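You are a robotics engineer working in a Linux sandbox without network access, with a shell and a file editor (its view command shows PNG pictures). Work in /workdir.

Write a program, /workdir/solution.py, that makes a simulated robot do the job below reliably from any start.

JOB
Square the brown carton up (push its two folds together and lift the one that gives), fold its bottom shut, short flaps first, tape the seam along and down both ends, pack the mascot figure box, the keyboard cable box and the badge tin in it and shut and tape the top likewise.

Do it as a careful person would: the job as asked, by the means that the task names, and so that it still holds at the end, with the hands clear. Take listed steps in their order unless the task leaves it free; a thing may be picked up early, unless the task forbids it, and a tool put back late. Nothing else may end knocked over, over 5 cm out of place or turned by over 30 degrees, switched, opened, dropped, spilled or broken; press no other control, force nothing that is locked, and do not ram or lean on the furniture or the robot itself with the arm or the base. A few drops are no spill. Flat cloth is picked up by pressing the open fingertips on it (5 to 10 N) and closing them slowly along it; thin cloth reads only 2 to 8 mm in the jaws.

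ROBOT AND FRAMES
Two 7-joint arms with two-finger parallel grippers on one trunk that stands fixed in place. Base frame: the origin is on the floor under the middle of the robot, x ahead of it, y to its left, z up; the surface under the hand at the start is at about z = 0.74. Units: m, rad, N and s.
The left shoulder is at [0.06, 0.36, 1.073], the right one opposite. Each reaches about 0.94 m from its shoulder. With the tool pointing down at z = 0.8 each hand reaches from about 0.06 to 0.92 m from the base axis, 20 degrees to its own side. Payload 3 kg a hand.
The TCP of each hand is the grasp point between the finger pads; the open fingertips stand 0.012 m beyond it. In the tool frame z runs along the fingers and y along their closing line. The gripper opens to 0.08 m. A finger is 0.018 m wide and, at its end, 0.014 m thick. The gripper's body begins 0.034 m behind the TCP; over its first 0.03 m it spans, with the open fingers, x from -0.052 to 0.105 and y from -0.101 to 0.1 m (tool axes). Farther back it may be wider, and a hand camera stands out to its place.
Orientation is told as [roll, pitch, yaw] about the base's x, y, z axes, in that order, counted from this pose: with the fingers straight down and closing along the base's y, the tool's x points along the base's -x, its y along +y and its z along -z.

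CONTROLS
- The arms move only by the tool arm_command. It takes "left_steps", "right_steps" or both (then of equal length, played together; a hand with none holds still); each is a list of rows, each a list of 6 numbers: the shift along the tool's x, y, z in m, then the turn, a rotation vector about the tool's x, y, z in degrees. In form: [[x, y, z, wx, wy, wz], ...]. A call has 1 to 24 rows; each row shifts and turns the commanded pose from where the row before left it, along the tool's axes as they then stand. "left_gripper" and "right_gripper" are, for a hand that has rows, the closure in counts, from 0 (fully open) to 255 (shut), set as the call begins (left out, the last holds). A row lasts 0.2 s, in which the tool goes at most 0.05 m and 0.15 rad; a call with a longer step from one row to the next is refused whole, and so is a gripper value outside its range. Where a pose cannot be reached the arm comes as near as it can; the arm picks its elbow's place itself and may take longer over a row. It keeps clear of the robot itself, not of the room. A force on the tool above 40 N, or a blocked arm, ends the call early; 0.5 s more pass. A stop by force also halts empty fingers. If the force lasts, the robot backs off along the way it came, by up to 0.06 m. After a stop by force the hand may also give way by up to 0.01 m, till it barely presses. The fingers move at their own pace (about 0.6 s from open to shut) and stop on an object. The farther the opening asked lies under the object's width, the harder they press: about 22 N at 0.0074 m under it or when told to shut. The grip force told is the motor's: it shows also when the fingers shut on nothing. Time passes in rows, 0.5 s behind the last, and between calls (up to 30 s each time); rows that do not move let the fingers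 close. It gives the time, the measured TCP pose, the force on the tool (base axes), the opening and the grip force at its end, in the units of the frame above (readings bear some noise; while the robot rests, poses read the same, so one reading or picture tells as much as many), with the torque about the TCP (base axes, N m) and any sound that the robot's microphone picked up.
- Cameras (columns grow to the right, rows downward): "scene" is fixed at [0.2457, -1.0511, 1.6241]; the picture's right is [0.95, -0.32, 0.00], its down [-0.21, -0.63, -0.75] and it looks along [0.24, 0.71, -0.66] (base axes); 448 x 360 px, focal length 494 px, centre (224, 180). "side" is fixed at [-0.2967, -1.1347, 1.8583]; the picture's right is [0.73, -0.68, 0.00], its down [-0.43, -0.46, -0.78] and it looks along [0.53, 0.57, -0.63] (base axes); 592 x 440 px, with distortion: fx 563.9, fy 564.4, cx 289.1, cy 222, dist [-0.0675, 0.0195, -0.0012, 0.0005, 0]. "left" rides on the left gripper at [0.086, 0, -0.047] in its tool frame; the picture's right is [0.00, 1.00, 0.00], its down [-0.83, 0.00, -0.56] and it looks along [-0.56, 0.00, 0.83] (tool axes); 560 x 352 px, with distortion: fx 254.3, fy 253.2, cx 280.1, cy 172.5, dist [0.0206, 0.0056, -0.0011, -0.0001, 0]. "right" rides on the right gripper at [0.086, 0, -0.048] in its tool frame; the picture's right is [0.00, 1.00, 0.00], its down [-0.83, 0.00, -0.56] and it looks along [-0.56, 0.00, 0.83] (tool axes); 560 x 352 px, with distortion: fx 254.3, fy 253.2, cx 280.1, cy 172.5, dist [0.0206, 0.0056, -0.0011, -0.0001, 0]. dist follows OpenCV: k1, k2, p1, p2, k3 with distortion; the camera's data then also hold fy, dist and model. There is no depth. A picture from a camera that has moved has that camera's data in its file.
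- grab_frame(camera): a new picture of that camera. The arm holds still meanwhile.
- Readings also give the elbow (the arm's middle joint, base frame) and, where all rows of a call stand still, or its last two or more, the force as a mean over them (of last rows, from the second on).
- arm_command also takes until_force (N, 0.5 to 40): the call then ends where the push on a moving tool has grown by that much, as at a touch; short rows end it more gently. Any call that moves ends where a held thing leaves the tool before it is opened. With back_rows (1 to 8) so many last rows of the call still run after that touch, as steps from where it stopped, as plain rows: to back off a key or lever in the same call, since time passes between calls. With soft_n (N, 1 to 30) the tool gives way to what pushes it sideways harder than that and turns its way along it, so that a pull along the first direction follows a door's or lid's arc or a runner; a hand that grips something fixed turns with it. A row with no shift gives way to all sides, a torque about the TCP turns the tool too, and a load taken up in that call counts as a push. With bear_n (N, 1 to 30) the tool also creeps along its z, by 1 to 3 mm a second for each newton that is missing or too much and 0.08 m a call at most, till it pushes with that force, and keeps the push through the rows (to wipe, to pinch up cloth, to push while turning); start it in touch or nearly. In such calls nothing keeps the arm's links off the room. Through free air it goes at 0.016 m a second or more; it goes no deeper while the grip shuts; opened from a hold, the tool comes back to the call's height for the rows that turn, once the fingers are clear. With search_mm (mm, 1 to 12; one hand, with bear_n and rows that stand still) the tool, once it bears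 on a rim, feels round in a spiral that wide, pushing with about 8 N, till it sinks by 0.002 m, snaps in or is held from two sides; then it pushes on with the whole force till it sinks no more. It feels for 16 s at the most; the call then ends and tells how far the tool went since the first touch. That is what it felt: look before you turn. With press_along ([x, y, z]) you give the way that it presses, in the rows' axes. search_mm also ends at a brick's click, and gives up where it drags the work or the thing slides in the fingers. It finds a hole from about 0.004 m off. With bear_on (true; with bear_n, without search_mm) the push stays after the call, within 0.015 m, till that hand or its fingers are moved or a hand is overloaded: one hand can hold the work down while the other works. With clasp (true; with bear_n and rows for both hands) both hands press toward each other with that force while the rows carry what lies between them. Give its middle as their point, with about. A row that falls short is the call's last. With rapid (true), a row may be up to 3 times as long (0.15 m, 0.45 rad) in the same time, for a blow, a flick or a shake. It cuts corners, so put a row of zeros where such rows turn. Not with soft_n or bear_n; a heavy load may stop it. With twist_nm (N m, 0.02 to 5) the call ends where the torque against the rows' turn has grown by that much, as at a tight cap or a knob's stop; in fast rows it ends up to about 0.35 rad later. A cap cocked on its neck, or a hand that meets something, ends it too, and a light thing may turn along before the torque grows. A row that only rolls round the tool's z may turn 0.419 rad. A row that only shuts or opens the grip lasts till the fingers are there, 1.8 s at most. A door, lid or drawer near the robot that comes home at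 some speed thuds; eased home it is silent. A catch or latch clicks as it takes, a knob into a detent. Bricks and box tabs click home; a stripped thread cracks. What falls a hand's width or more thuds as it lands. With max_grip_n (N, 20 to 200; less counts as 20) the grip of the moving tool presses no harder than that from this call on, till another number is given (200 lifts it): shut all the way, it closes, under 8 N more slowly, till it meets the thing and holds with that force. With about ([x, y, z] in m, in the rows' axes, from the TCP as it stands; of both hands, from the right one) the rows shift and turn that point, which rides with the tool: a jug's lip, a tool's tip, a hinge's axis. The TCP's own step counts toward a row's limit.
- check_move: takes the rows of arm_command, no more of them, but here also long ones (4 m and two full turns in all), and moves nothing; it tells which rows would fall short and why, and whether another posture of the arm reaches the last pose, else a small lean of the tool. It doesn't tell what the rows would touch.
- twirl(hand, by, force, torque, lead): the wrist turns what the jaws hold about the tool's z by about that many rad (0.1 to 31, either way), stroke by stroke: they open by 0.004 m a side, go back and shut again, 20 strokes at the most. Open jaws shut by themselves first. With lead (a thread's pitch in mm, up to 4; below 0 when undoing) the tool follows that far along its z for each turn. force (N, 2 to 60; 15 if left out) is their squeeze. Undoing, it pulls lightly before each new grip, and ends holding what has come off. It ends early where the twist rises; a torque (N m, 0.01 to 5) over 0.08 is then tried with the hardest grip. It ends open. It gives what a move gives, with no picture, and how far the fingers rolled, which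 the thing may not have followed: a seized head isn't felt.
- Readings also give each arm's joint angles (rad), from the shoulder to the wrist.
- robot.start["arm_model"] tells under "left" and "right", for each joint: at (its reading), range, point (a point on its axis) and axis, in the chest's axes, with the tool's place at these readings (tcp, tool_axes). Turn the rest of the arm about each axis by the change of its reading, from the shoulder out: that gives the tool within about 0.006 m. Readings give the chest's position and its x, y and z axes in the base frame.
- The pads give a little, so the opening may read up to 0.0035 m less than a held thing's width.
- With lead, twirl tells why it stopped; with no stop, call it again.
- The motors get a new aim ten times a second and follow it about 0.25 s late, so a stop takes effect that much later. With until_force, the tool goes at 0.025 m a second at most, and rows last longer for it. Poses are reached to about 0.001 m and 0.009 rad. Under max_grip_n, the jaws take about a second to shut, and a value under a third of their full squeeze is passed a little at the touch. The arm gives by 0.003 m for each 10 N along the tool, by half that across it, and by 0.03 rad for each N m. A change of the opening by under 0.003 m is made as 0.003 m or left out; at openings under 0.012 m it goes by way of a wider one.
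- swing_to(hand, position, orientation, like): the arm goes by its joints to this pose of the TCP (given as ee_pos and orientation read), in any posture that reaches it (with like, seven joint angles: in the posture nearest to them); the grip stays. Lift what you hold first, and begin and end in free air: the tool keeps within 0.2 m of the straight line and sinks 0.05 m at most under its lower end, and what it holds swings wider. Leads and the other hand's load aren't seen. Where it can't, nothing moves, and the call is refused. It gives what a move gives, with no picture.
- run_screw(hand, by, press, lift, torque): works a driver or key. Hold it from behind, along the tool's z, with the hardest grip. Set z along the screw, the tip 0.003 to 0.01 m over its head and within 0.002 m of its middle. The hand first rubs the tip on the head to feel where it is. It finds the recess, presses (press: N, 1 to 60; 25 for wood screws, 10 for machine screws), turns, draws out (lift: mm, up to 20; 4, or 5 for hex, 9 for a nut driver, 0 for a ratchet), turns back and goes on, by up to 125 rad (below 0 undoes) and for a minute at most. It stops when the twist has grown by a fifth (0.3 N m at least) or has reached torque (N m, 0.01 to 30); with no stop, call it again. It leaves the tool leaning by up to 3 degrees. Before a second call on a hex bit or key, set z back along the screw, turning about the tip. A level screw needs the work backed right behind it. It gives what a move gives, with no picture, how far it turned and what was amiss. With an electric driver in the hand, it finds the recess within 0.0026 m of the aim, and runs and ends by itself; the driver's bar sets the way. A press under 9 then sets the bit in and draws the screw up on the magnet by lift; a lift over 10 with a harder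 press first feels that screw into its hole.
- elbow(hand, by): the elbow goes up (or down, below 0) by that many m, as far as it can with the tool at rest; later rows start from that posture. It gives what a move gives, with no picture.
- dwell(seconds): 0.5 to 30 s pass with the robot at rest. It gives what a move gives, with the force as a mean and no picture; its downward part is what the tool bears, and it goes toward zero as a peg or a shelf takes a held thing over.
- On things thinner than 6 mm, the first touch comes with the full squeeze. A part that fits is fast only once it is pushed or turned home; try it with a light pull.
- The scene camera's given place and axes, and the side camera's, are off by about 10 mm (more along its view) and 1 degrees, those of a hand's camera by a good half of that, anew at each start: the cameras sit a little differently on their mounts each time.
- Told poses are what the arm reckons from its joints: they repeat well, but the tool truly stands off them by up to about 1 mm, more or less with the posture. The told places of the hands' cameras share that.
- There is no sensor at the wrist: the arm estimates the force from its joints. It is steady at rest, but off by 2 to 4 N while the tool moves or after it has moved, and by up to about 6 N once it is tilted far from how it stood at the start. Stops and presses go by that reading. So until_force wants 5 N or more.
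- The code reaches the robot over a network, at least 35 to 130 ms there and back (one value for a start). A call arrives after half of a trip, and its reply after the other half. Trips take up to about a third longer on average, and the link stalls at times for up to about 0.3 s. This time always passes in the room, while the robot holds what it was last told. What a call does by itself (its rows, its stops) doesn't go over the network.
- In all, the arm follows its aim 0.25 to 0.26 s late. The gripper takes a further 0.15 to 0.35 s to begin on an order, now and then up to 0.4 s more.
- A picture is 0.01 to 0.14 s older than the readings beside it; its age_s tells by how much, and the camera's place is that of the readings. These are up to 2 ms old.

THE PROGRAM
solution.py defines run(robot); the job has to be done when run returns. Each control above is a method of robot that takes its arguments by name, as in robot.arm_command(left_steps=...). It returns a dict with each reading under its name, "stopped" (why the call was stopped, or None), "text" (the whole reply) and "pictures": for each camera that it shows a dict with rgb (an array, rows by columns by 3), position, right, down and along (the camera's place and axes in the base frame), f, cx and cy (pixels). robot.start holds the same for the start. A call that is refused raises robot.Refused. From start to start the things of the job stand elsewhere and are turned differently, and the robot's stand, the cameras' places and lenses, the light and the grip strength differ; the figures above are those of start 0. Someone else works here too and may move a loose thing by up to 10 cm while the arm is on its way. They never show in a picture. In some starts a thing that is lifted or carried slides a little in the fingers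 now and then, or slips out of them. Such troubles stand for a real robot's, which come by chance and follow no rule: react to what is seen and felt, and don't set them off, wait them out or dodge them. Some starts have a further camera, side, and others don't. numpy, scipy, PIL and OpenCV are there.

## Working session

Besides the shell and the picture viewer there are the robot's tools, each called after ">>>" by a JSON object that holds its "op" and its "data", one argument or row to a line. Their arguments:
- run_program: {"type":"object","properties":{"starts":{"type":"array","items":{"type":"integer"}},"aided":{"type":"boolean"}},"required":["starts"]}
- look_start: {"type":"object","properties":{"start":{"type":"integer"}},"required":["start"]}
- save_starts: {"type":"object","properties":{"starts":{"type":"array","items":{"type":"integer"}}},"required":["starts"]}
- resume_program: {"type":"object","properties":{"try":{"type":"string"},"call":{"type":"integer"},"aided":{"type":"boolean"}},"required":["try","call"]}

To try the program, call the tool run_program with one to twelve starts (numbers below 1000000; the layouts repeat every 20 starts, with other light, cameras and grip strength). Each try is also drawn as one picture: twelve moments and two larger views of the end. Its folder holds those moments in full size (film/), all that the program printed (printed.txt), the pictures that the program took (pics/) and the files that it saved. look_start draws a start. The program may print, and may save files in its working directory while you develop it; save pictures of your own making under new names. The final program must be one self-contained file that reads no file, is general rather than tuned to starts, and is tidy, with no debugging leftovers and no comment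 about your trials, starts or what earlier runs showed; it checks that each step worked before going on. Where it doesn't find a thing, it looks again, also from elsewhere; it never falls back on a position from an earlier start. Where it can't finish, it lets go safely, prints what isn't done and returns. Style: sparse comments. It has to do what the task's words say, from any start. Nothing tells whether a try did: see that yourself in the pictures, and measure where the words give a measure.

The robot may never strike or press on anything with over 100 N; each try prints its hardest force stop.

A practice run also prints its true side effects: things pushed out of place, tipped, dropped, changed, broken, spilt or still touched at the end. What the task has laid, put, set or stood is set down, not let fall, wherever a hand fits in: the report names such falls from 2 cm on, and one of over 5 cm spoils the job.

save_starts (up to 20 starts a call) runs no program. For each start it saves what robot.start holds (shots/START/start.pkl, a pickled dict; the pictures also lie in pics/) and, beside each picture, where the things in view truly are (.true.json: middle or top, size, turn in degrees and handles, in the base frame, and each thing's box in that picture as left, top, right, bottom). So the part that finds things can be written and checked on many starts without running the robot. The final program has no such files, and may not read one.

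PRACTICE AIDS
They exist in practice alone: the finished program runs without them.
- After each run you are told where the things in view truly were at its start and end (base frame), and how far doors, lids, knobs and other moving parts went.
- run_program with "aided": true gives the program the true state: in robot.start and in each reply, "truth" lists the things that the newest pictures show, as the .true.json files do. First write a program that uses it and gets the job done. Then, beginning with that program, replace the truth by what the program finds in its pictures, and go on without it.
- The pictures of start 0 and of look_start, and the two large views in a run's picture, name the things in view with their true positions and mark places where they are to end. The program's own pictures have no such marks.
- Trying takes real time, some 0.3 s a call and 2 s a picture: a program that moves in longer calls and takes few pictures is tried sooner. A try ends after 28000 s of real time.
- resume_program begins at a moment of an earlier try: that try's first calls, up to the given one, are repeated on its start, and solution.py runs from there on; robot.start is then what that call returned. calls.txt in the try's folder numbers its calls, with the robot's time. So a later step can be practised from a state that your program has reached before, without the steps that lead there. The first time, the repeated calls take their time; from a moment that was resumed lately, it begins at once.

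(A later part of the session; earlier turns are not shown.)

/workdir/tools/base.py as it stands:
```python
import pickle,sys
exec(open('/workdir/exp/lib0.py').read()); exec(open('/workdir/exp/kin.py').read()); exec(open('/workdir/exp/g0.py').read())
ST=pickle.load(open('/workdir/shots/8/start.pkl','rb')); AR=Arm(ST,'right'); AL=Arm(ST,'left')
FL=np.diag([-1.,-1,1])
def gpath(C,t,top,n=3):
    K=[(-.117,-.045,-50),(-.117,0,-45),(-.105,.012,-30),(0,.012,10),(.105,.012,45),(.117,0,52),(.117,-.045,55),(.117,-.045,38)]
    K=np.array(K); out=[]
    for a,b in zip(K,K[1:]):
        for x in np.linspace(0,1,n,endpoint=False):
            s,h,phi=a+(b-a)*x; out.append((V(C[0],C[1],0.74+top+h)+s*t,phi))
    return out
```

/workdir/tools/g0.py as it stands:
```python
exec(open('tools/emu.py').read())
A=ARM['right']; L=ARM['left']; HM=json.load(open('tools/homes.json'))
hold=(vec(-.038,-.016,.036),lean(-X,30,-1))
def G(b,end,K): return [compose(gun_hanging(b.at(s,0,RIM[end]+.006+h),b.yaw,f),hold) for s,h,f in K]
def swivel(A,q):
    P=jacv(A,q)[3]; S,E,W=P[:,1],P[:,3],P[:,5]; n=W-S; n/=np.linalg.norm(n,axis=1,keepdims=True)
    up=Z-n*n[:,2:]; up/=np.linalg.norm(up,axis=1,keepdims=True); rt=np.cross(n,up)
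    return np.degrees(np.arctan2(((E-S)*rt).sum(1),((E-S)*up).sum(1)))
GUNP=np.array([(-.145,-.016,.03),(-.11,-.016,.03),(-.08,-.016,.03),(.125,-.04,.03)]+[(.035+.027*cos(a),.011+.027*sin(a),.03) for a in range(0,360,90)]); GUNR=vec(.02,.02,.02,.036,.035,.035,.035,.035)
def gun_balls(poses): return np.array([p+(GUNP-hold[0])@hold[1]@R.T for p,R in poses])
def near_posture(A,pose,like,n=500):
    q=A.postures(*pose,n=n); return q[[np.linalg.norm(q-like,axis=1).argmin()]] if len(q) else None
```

```bash
cd /workdir; wc -l src/*.py; ls runs | tail -20
```

```text
  217 src/base.py
   88 src/dev.py
  257 src/shapes.py
  190 src/sight.py
  782 src/steps.py
   11 src/sv.py
  272 src/view.py
 1817 total
085_start108
085_start109
085_start110
085_start111
086_start112
086_start113
086_start114
086_start115
086_start116
086_start117
086_start118
086_start119
086_start120
086_start121
086_start122
086_start123
087_start114
087_start117
087_start118
087_start121
```

```bash
cd /workdir; cat src/base.py src/shapes.py
```

```text
"""Squares a flat carton up, shuts and tapes its bottom, packs three things, shuts and tapes its top."""
from functools import partial

import cv2
import numpy as np
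from scipy.optimize import least_squares
from scipy.spatial.transform import Rotation

X, Y, Z = np.eye(3)
HANDS = ('left', 'right')
SIDE = {'left': 1, 'right': -1}
DOWN = np.diag([-1.0, 1.0, -1.0])
TIP = 0.012
OPEN, SHUT = 0, 255
SHOULDER = {h: np.array([0.06, 0.36 * s, 1.073]) for h, s in SIDE.items()}
TABLE, CLEAR = 0.74, 1.08
OWN_SIDE = {'left': np.array([0.42, 0.25, CLEAR]), 'right': np.array([0.46, -0.52, CLEAR])}


class Trouble(Exception):
    pass


def check(condition, otherwise):
    if not condition:
        raise Trouble(otherwise)


# ---------------------------------------------------------------- geometry

def vec(*values):
    return np.array(values, float)


def unit(v):
    return v / np.linalg.norm(v)


def cos(deg):
    return np.cos(np.radians(deg))


def sin(deg):
    return np.sin(np.radians(deg))


def rot(axis, deg):
    return Rotation.from_rotvec(unit(axis) * np.radians(deg)).as_matrix()


def heading(deg):
    return vec(cos(deg), sin(deg), 0)


def bearing(v):
    return np.degrees(np.arctan2(v[1], v[0]))


def wrap(deg, period=360):
    return (deg + period / 2) % period - period / 2


def frame(z, x=None, y=None):
    z = unit(z)
    x = unit(np.cross(y, z) if x is None else x - z * (x @ z))
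    return np.column_stack([x, np.cross(z, x), z])


def down(yaw=0):
    return rot(Z, yaw) @ DOWN


def lean(toward, deg, camera=1):
    """Tool pointing down, its wrist leaning `toward`; the camera on that side (1) or opposite (-1)."""
    return frame(-cos(deg) * Z - sin(deg) * toward, x=camera * (cos(deg) * toward - sin(deg) * Z))


def touching(point, normal, R):
    """Pose in which the fingertips' foremost edge lies on a surface."""
    return point - R @ vec(-0.009 * np.clip(8 * normal @ R[:, 0], -1, 1), 0, TIP), R


def shifted(pose, by):
    return pose[0] + by, pose[1]


def angle_between(a, b):
    return Rotation.from_matrix(a[1].T @ b[1]).magnitude()


def between(a, b, n):
    turn = Rotation.from_matrix(a[1].T @ b[1]).as_rotvec()
    return [(a[0] + (b[0] - a[0]) * k, a[1] @ Rotation.from_rotvec(turn * k).as_matrix())
            for k in np.arange(1, n + 1) / n]


def ramp(keys, steps):
    """Rows of numbers through the keys, no column changing by more than its step."""
    keys = np.array(keys, float)
    out = [keys[0]]
    for a, b in zip(keys, keys[1:]):
        n = max(1, int(np.ceil(np.max(np.abs(b - a) / steps))))
        out += [a + (b - a) * k / n for k in range(1, n + 1)]
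    return out


def counts(opening):
    return int(round(255 * (1 - opening / 0.08)))


# ---------------------------------------------------------------- the arms

class Arms:
    def __init__(self, robot):
        self.robot = robot
        self.now = robot.start
        self.heard = ''
        self.aim = {h: self.pose(h) for h in HANDS}

    def pose(self, hand):
        R = Rotation.from_euler('xyz', self.now[hand + '_orientation']).as_matrix() @ DOWN
        return vec(*self.now[hand + '_ee_pos']), R

    def force(self, hand):
        return vec(*self.now[hand + '_force'])

    def width(self, hand):
        return self.now[hand + '_width']

    def call(self, name, **args):
        try:
            reply = getattr(self.robot, name)(**args)
        except self.robot.Refused as refusal:
            raise Trouble(str(refusal)) from refusal
        if 'left_ee_pos' in reply:
            self.now = reply
        self.heard += str(reply.get('heard', ''))
        return reply

    def rows(self, start, poses):
        out = []
        for (p0, R0), (p1, R1) in zip([start] + poses, poses):
            turn = Rotation.from_matrix(R0.T @ R1).as_rotvec(degrees=True)
            out.append([float(v) for v in np.r_[R0.T @ (p1 - p0), turn]])
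        return out

    def move(self, step=0.045, grip=None, must=True, left=None, right=None, **options):
        """Takes the hands together through their poses; tells whether they got to the end."""
        goals = {h: g if isinstance(g, list) else [g] for h, g in zip(HANDS, (left, right)) if g is not None}
        paths = {h: [self.aim[h]] for h in goals}
        for k in range(max(map(len, goals.values()))):
            legs = {h: (paths[h][-1], g[min(k, len(g) - 1)]) for h, g in goals.items()}
            n = max(max(np.linalg.norm(b[0] - a[0]) / step, angle_between(a, b) / 0.14) for a, b in legs.values())
            for h, (a, b) in legs.items():
                paths[h] += between(a, b, max(1, int(np.ceil(n - 1e-6))))
        for i in range(1, len(next(iter(paths.values()))), 24):
            args = {h + '_steps': self.rows(p[i - 1], p[i:i + 24]) for h, p in paths.items()}
            args.update({h + '_gripper': g for h, g in (grip or {}).items()})
            reply = self.call('arm_command', **args, **options)
            why = reply['stopped'] or next((k for k in reply if 'out of reach' in k), None)
            for h, p in paths.items():
                self.aim[h] = self.pose(h) if why else p[i:i + 24][-1]
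            if why and must:
                raise Trouble(why)
            if why:
                return False
        return True

    def play(self, moments, step=0.045, **options):
        return self.move(step, **{h: [m[h] for m in moments] for h in moments[0]}, **options)

    def lag(self, hand):
        """How far what the hand touches keeps it from its aim."""
        return self.pose(hand)[0] - self.aim[hand][0]

    def rise(self, *hands):
        """Takes the hands up clear of everything: straight, or else slanting toward their own sides."""
        for share in (0, 0.15, 0.3):
            low = {h: (vec(*(p + share * (OWN_SIDE[h] - p))[:2], CLEAR), R)
                   for h, (p, R) in self.aim.items() if h in hands and p[2] < CLEAR - 0.001}
            if not low or self.move(must=False, **low):
                return True
        return False

    def grip(self, **args):
        closure = {h: args.pop(h) for h in HANDS if h in args}
        self.move(grip=closure, **{h: [self.aim[h]] * 2 for h in closure}, **args)

    def pressed_apart(self, direction):
        return abs((self.lag('left') - self.lag('right')) @ direction)

    def holds(self, hand, width):
        return 0.45 * width < self.width(hand) < width + 0.006

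    def swing(self, hand, pose, wrist=None, swivel=0):
        """Goes by the joints, so as to arrive with the elbow up and the wrist as asked or unwound."""
        toward = bearing(pose[0] - SHOULDER[hand])
        spin = wrap(SIDE[hand] * (bearing(-pose[1][:, 0]) - toward) + 45) - 45
        like = (swivel - SIDE[hand] * np.radians(toward), 0.2, -swivel, 2.2, *(wrist or (0, 0.9, np.radians(spin))))
        try:
            reply = self.call('swing_to', hand=hand, position=pose[0].tolist(), like=[float(v) for v in like],
                              orientation=Rotation.from_matrix(pose[1] @ DOWN).as_euler('xyz').tolist())
        except Trouble:
            note('REFUSED', hand)
            return self.move(**{hand: pose})
        self.aim[hand] = self.pose(hand) if reply['stopped'] else pose
        if reply['stopped']:
            raise Trouble(reply['stopped'])

    def travel(self, wrist=None, grip=None, **poses):
        """Up clear of everything, across and down to the poses."""
        check(self.rise(*poses), 'a hand does not get clear')
        for h in sorted(poses, key=lambda h: SIDE[h] * (self.aim[h][0] - poses[h][0])[1]):
            above = vec(*poses[h][0][:2], max(poses[h][0][2], CLEAR)), poses[h][1]
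            if np.linalg.norm(above[0] - self.aim[h][0]) > 0.04 or angle_between(above, self.aim[h]) > 0.2:
                self.swing(h, above, wrist)
        self.move(grip=grip, **poses)


# ---------------------------------------------------------------- the things, and the hands' poses on them

HALF_LONG, HALF_WIDE, FLAP, BOARD = 0.105, 0.075, 0.076, 0.0036
END, FACE = HALF_LONG + BOARD, HALF_WIDE + BOARD
HINGE = HALF_WIDE + BOARD / 2
RIM = {'bottom': 0.173, 'top': 0.099}
ITEMS = {'mascot figure box': (0.110, 0.052, 0.042), 'keyboard cable box': (0.100, 0.050, 0.032),
         'badge tin': (0.054, 0.054, 0.030)}
ITEM_COLOURS = dict(zip(ITEMS, ('purple', 'teal', 'red')))
TRAY = (0.150, 0.300, 0.006)
# in the frame of the lying tape gun: x toward its nose, z up from the table
ROLL, ROLLER, HANDLE = vec(0.035, 0.011, 0.03), vec(0.1415, -0.049, 0.029), vec(-0.038, -0.016, 0.036)
GUN_LEAN, HANDLE_WIDTH, TAPING_YAW = 26, 0.022, 123


class Place:
    """A spot on the table with a heading u (v is to the left of u), and what is known of the thing there."""

    def __init__(self, x, y, yaw, **traits):
        self.x, self.y, self.yaw = x, y, yaw
        self.__dict__.update(traits)
        self.u, self.v = heading(yaw), heading(yaw + 90)
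        self.spot = np.array([[x, y, yaw]], float)

    def at(self, u=0, v=0, z=0):
        return vec(self.x, self.y, TABLE + z) + u * self.u + v * self.v

    def moved(self, u=0, v=0, turn=0):
        return Place(*self.at(u, v)[:2], self.yaw + turn)

    def toward(self, other, k):
        return Place(self.x + k * (other.x - self.x), self.y + k * (other.y - self.y),
                     self.yaw + k * wrap(other.yaw - self.yaw))

    def gap(self, other, period=360):
        return np.hypot(self.x - other.x, self.y - other.y) + 0.002 * abs(wrap(self.yaw - other.yaw, period))


ORIGIN = Place(0, 0, 0)


CAMERA_AT = vec(0.086, 0, -0.0475)
CAMERA_AXES = np.column_stack([Y, unit(vec(-0.8264, 0, -0.563)), unit(vec(-0.563, 0, 0.8264))])


def viewing(eye, target, yaw):
    """Hand pose that puts its camera at eye, looking at target, the hand turned by yaw."""
    along = unit(target - eye)
    right = heading(yaw + 90)
    right = unit(right - along * (right @ along))
    R = np.column_stack([right, np.cross(along, right), along]) @ CAMERA_AXES.T
    return eye - R @ CAMERA_AT, R


def on_flat(spot, height):
    """Both hands upright, either side of a spot whose heading runs from the left hand to the right."""
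    return {h: touching(spot.at(-0.11 * s, 0, 2 * BOARD + height), Z, lean(-s * spot.u, 0)) for h, s in SIDE.items()}


def squeeze(flat, angle, rock, left_lean, right_lean, press):
    """Hands on the two folds of the carton, opened by angle and rocked onto its lower crease."""
    crease, u = flat.at(0.03, 0, 0.0033), flat.u
    press -= 0.0033 * min(1, angle / 60)
    left, right = lean(-u, left_lean), lean(u, right_lean)
    return {'left': (crease + 2 * HALF_LONG * (sin(rock) * Z - cos(rock) * u) + press * u
                     + left @ vec(0.009, 0, -0.011), left),
            'right': (crease + 2 * HALF_WIDE * (sin(angle - rock) * Z + cos(angle - rock) * u) - press * u
                      + right @ vec(0.009, 0, -0.0085), right)}


SQUEEZE = ((2, 0, 0, -12, 0.009), (12, 0, 0, -11, 0.009), (40, 0, 0, 0, 0.002), (60, 12, 5, 0, 0.001),
           (90, 32, 12, 0, 0), (128, 54, 27, 10, 0), (133, 52, 38, 25, 0), (135, 45.6, 50, 45, 0.003))


def upend(place, height, turn, spread=0):
    """Hands on the fully squeezed carton, its middle over the place and turned toward standing."""
    angle, rock, left_lean, right_lean, press = SQUEEZE[-1]
    middle = sum(p for p, _ in squeeze(place, *SQUEEZE[-1]).values()) / 2
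    ease = 250 * spread
    K = rot(-place.u, turn)
    hands = squeeze(place, angle, rock, left_lean - ease, right_lean - ease, press - spread)
    return {h: (place.at(z=height) + K @ (p - middle), K @ R) for h, (p, R) in hands.items()}


def over_near_flap(box, rim, above=0):
    return box.at(0, HINGE, rim + FLAP - 0.014 + above), lean(box.u, 0)


def on_short_flaps(box, rim, inward, height):
    """One open finger of each hand on a short flap."""
    hands = {}
    for h, s in SIDE.items():
        R = rot(box.v, 10 * s) @ frame(-Z, y=box.u)
        hands[h] = box.at(s * (0.107 - inward), 0, rim + height) - R @ vec(0, -s * 0.04, TIP), R
    return hands


def across_short_flaps(box, rim, height):
    return touching(box.at(0, 0.03, rim + height), Z, lean(box.v, 0))


def pinching_long_flap(box, rim, hand, angle, back=0):
    """The left hand takes the far flap, the right hand the near one, each from its own end."""
    s = SIDE[hand]
    K = rot(box.u, -s * angle)
    return box.at(0, -s * HINGE, rim + 0.004) + K @ (0.062 * Z + s * (0.093 + back) * box.u), K @ lean(s * box.u, 72, -1)


def on_long_flaps(box, rim, angle, above=0):
    """Shut fingers of the left hand on the outer face of the far flap, of the right hand on the near one."""
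    out = HINGE + 0.012 - 0.052 * sin(angle)
    return {h: touching(box.at(0.055 * s, -s * out, rim + 0.006 + 0.052 * cos(angle) + above), Z, lean(s * box.u, 22))
            for h, s in SIDE.items()}


def on_seam(box, rim, along, height):
    return touching(box.at(along, 0, rim + 0.006 + height), Z, lean(box.u, 13))


def at_walls(place, half, rim, slant, gap, height=0):
    """Open fingers against two opposite walls, half from the middle along the place's heading."""
    return {h: touching(place.at(s * (half + gap), 0, rim - 0.028 + height), s * place.u, lean(s * place.u, slant))
            for h, s in SIDE.items()}


def compose(a, b):
    return a[0] + a[1] @ b[0], a[1] @ b[1]


def on_handle(angle, slid=vec(0, 0, 0), sag=0):
    """Pose of the hand in the frame of the tape gun."""
    return HANDLE + slid, rot(Z, -sag) @ lean(-X, angle, -1)


def gun_resting(gun, above=0, tipped=0):
    """Pose of the tape gun: on its plate, standing on its roll and its tail (tipped by 90) or on its hub (180)."""
    R = rot(heading(gun.yaw + 21.7), -tipped) @ rot(Z, gun.yaw)
    return gun.at(z=above + 0.0508 * sin(tipped) + 0.029 * abs(cos(tipped))) - 0.029 * R[:, 2], R


def gun_on_roll(gun, above):
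    """Pose of the tape gun set up on its roll, with its tail in the air."""
    R = rot(Z, gun.yaw) @ rot(X, -10) @ rot(Y, 30) @ rot(X, -90)
    return gun.at(ROLL[0], 0, above + 0.057) - R @ ROLL, R


def rolling(box, along, height, tilt):
    """Pose of the tape gun with its roller over the seam's line and its handle tilted toward the travel."""
    R = rot(Z, box.yaw + 90) @ rot(X, tilt) @ rot(Y, 90)
    return box.at(along, 0, RIM[box.up] + 0.006 + height) - R @ ROLLER, R


def clasp(place, height, roll, left_gap, right_gap):
    """Fingertips on both end walls: the left pair turns the carton, the right tip is its pivot."""
    point, u = place.at(z=height), place.u
    pivot = lean(rot(Z, 8) @ -u, 77, -1)
    corner = vec(0.009, 0.008 * np.sign(pivot[:, 1] @ u), TIP)
    return {'left': touching(point + (END + left_gap) * u, u, rot(u, roll) @ lean(u, 77, -1)),
            'right': (point - (END + right_gap) * u - pivot @ corner, pivot)}


def on_item(item, slant, depth, yaw):
    toward = heading(yaw)
    return item.at(z=item.base + item.size[2] - depth) + (item.size[0] / 2 - 0.008) * toward * (slant > 0), lean(toward, slant)


def in_box(box, tilt, along, height):
    """The near flap passes between the hand and its camera."""
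    return box.at(along, HINGE - 0.038, height), rot(-box.v, tilt) @ rot(box.u, 18) @ frame(-Z, y=box.u)


# ---------------------------------------------------------------- room on the table

def lattice(low, high, step=0.02):
    axes = [np.linspace(a, b, 1 + int(np.ceil((b - a) / step))) for a, b in zip(low, high)]
    return np.stack(np.meshgrid(*axes), -1).reshape(-1, len(axes))


HAND_POINTS = np.vstack([lattice(*corners) for corners in (
    ((-0.009, -0.04, -0.034), (0.009, 0.04, TIP)), ((-0.022, -0.1, -0.034), (0.022, 0.1, -0.034)),
    ((-0.03, -0.1, -0.1), (0.03, 0.1, -0.046)),
    ((-0.052, -0.017, -0.08), (-0.04, 0.017, -0.042)), ((0.072, -0.02, -0.075), (0.108, 0.02, -0.042)),
    ((-0.04, -0.04, -0.3), (0.04, 0.04, -0.11)))])


def hand_points(*poses):
    poses = [q for pose in poses for q in (pose.values() if isinstance(pose, dict) else [pose])]
    return np.vstack([p + HAND_POINTS @ R.T for p, R in poses])


def outline(half_u, half_v):
    points = lattice((-half_u, -half_v, TABLE + 0.003), (half_u, half_v, TABLE + 0.003))
    return points[(np.abs(points[:, :2]) > vec(half_u, half_v) - 0.001).any(1)]


def underside(*clouds):
    points = np.vstack(clouds)
    points = points[np.argsort(points[:, 2])]
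    return points[np.unique(np.round(points[:, :2] / 0.012), axis=0, return_index=True)[1]]


def solid(place, size, base=0, radius=0, tilt=0):
    R = np.column_stack([place.u, place.v, Z]) @ rot(X, tilt)
    return place.at(z=base) + R[:, 2] * size[2] / 2, R, vec(*size) / 2 - vec(radius, radius, 0), radius


def gun_solids(gun):
    return [solid(gun.moved(-0.088, -0.016), (0.13, 0.02, 0.044)),
            solid(gun.moved(*ROLL[:2]), (0.108, 0.108, 0.055), radius=0.054),
            solid(gun.moved(0.11, -0.035), (0.09, 0.055, 0.056))]


def leaflet_solid(foot):
    return solid(foot.moved(0, 0.002), (0.42, 0.004, 0.285), tilt=-20)


def item_solid(name, item):
    return solid(item, item.size, item.base, item.size[0] / 2 if 'tin' in name else 0)


def distance(points, solids):
    least = np.full(points.shape[:-1], 1.0, np.float32)
    for centre, R, half, radius in solids:
        q = np.abs((points - centre.astype(np.float32)) @ R.astype(np.float32)) - half.astype(np.float32)
        side = np.hypot(np.maximum(q[..., 0], 0), np.maximum(q[..., 1], 0)) + np.minimum(q[..., :2].max(-1), 0) - radius
        least = np.minimum(least, np.hypot(np.maximum(side, 0), np.maximum(q[..., 2], 0))
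                           + np.minimum(np.maximum(side, q[..., 2]), 0))
    return least


def spread(points, spots):
    """Points given about the origin, as they lie at each spot (x, y, yaw)."""
    c, s = cos(spots[:, 2:]), sin(spots[:, 2:])
    x, y, z = points.T
    return np.stack(np.broadcast_arrays(spots[:, :1] + c * x - s * y, spots[:, 1:2] + s * x + c * y, z), -1)


def room(shape, spots, solids):
    parts = np.array_split(spots, 1 + len(spots) // 200)
    return np.concatenate([distance(spread(shape, part).astype(np.float32), solids).min(1) for part in parts])


def leeway(moments, spots=ORIGIN.spot):
    """How far the wrists stay from being too near to, or too far from, their shoulders."""
    spans = []
    for h, (p, R) in [hand for moment in moments for hand in moment.items()]:
        tcp, wrist = spread(np.array([p, p - 0.207 * R[:, 2]]), spots).transpose(1, 0, 2)
        axis, arm = (tcp - wrist) / 0.207, wrist - SHOULDER[h]
        spans.append(np.hypot((arm * axis).sum(1), np.linalg.norm(np.cross(arm, axis), axis=1) - 0.088))
    return np.minimum(np.min(spans, 0) - 0.24, 0.7 - np.max(spans, 0))


def in_reach(moments, spots):
    margins = leeway(moments, spots)
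    return spots[margins >= min(0, margins.max())]
```

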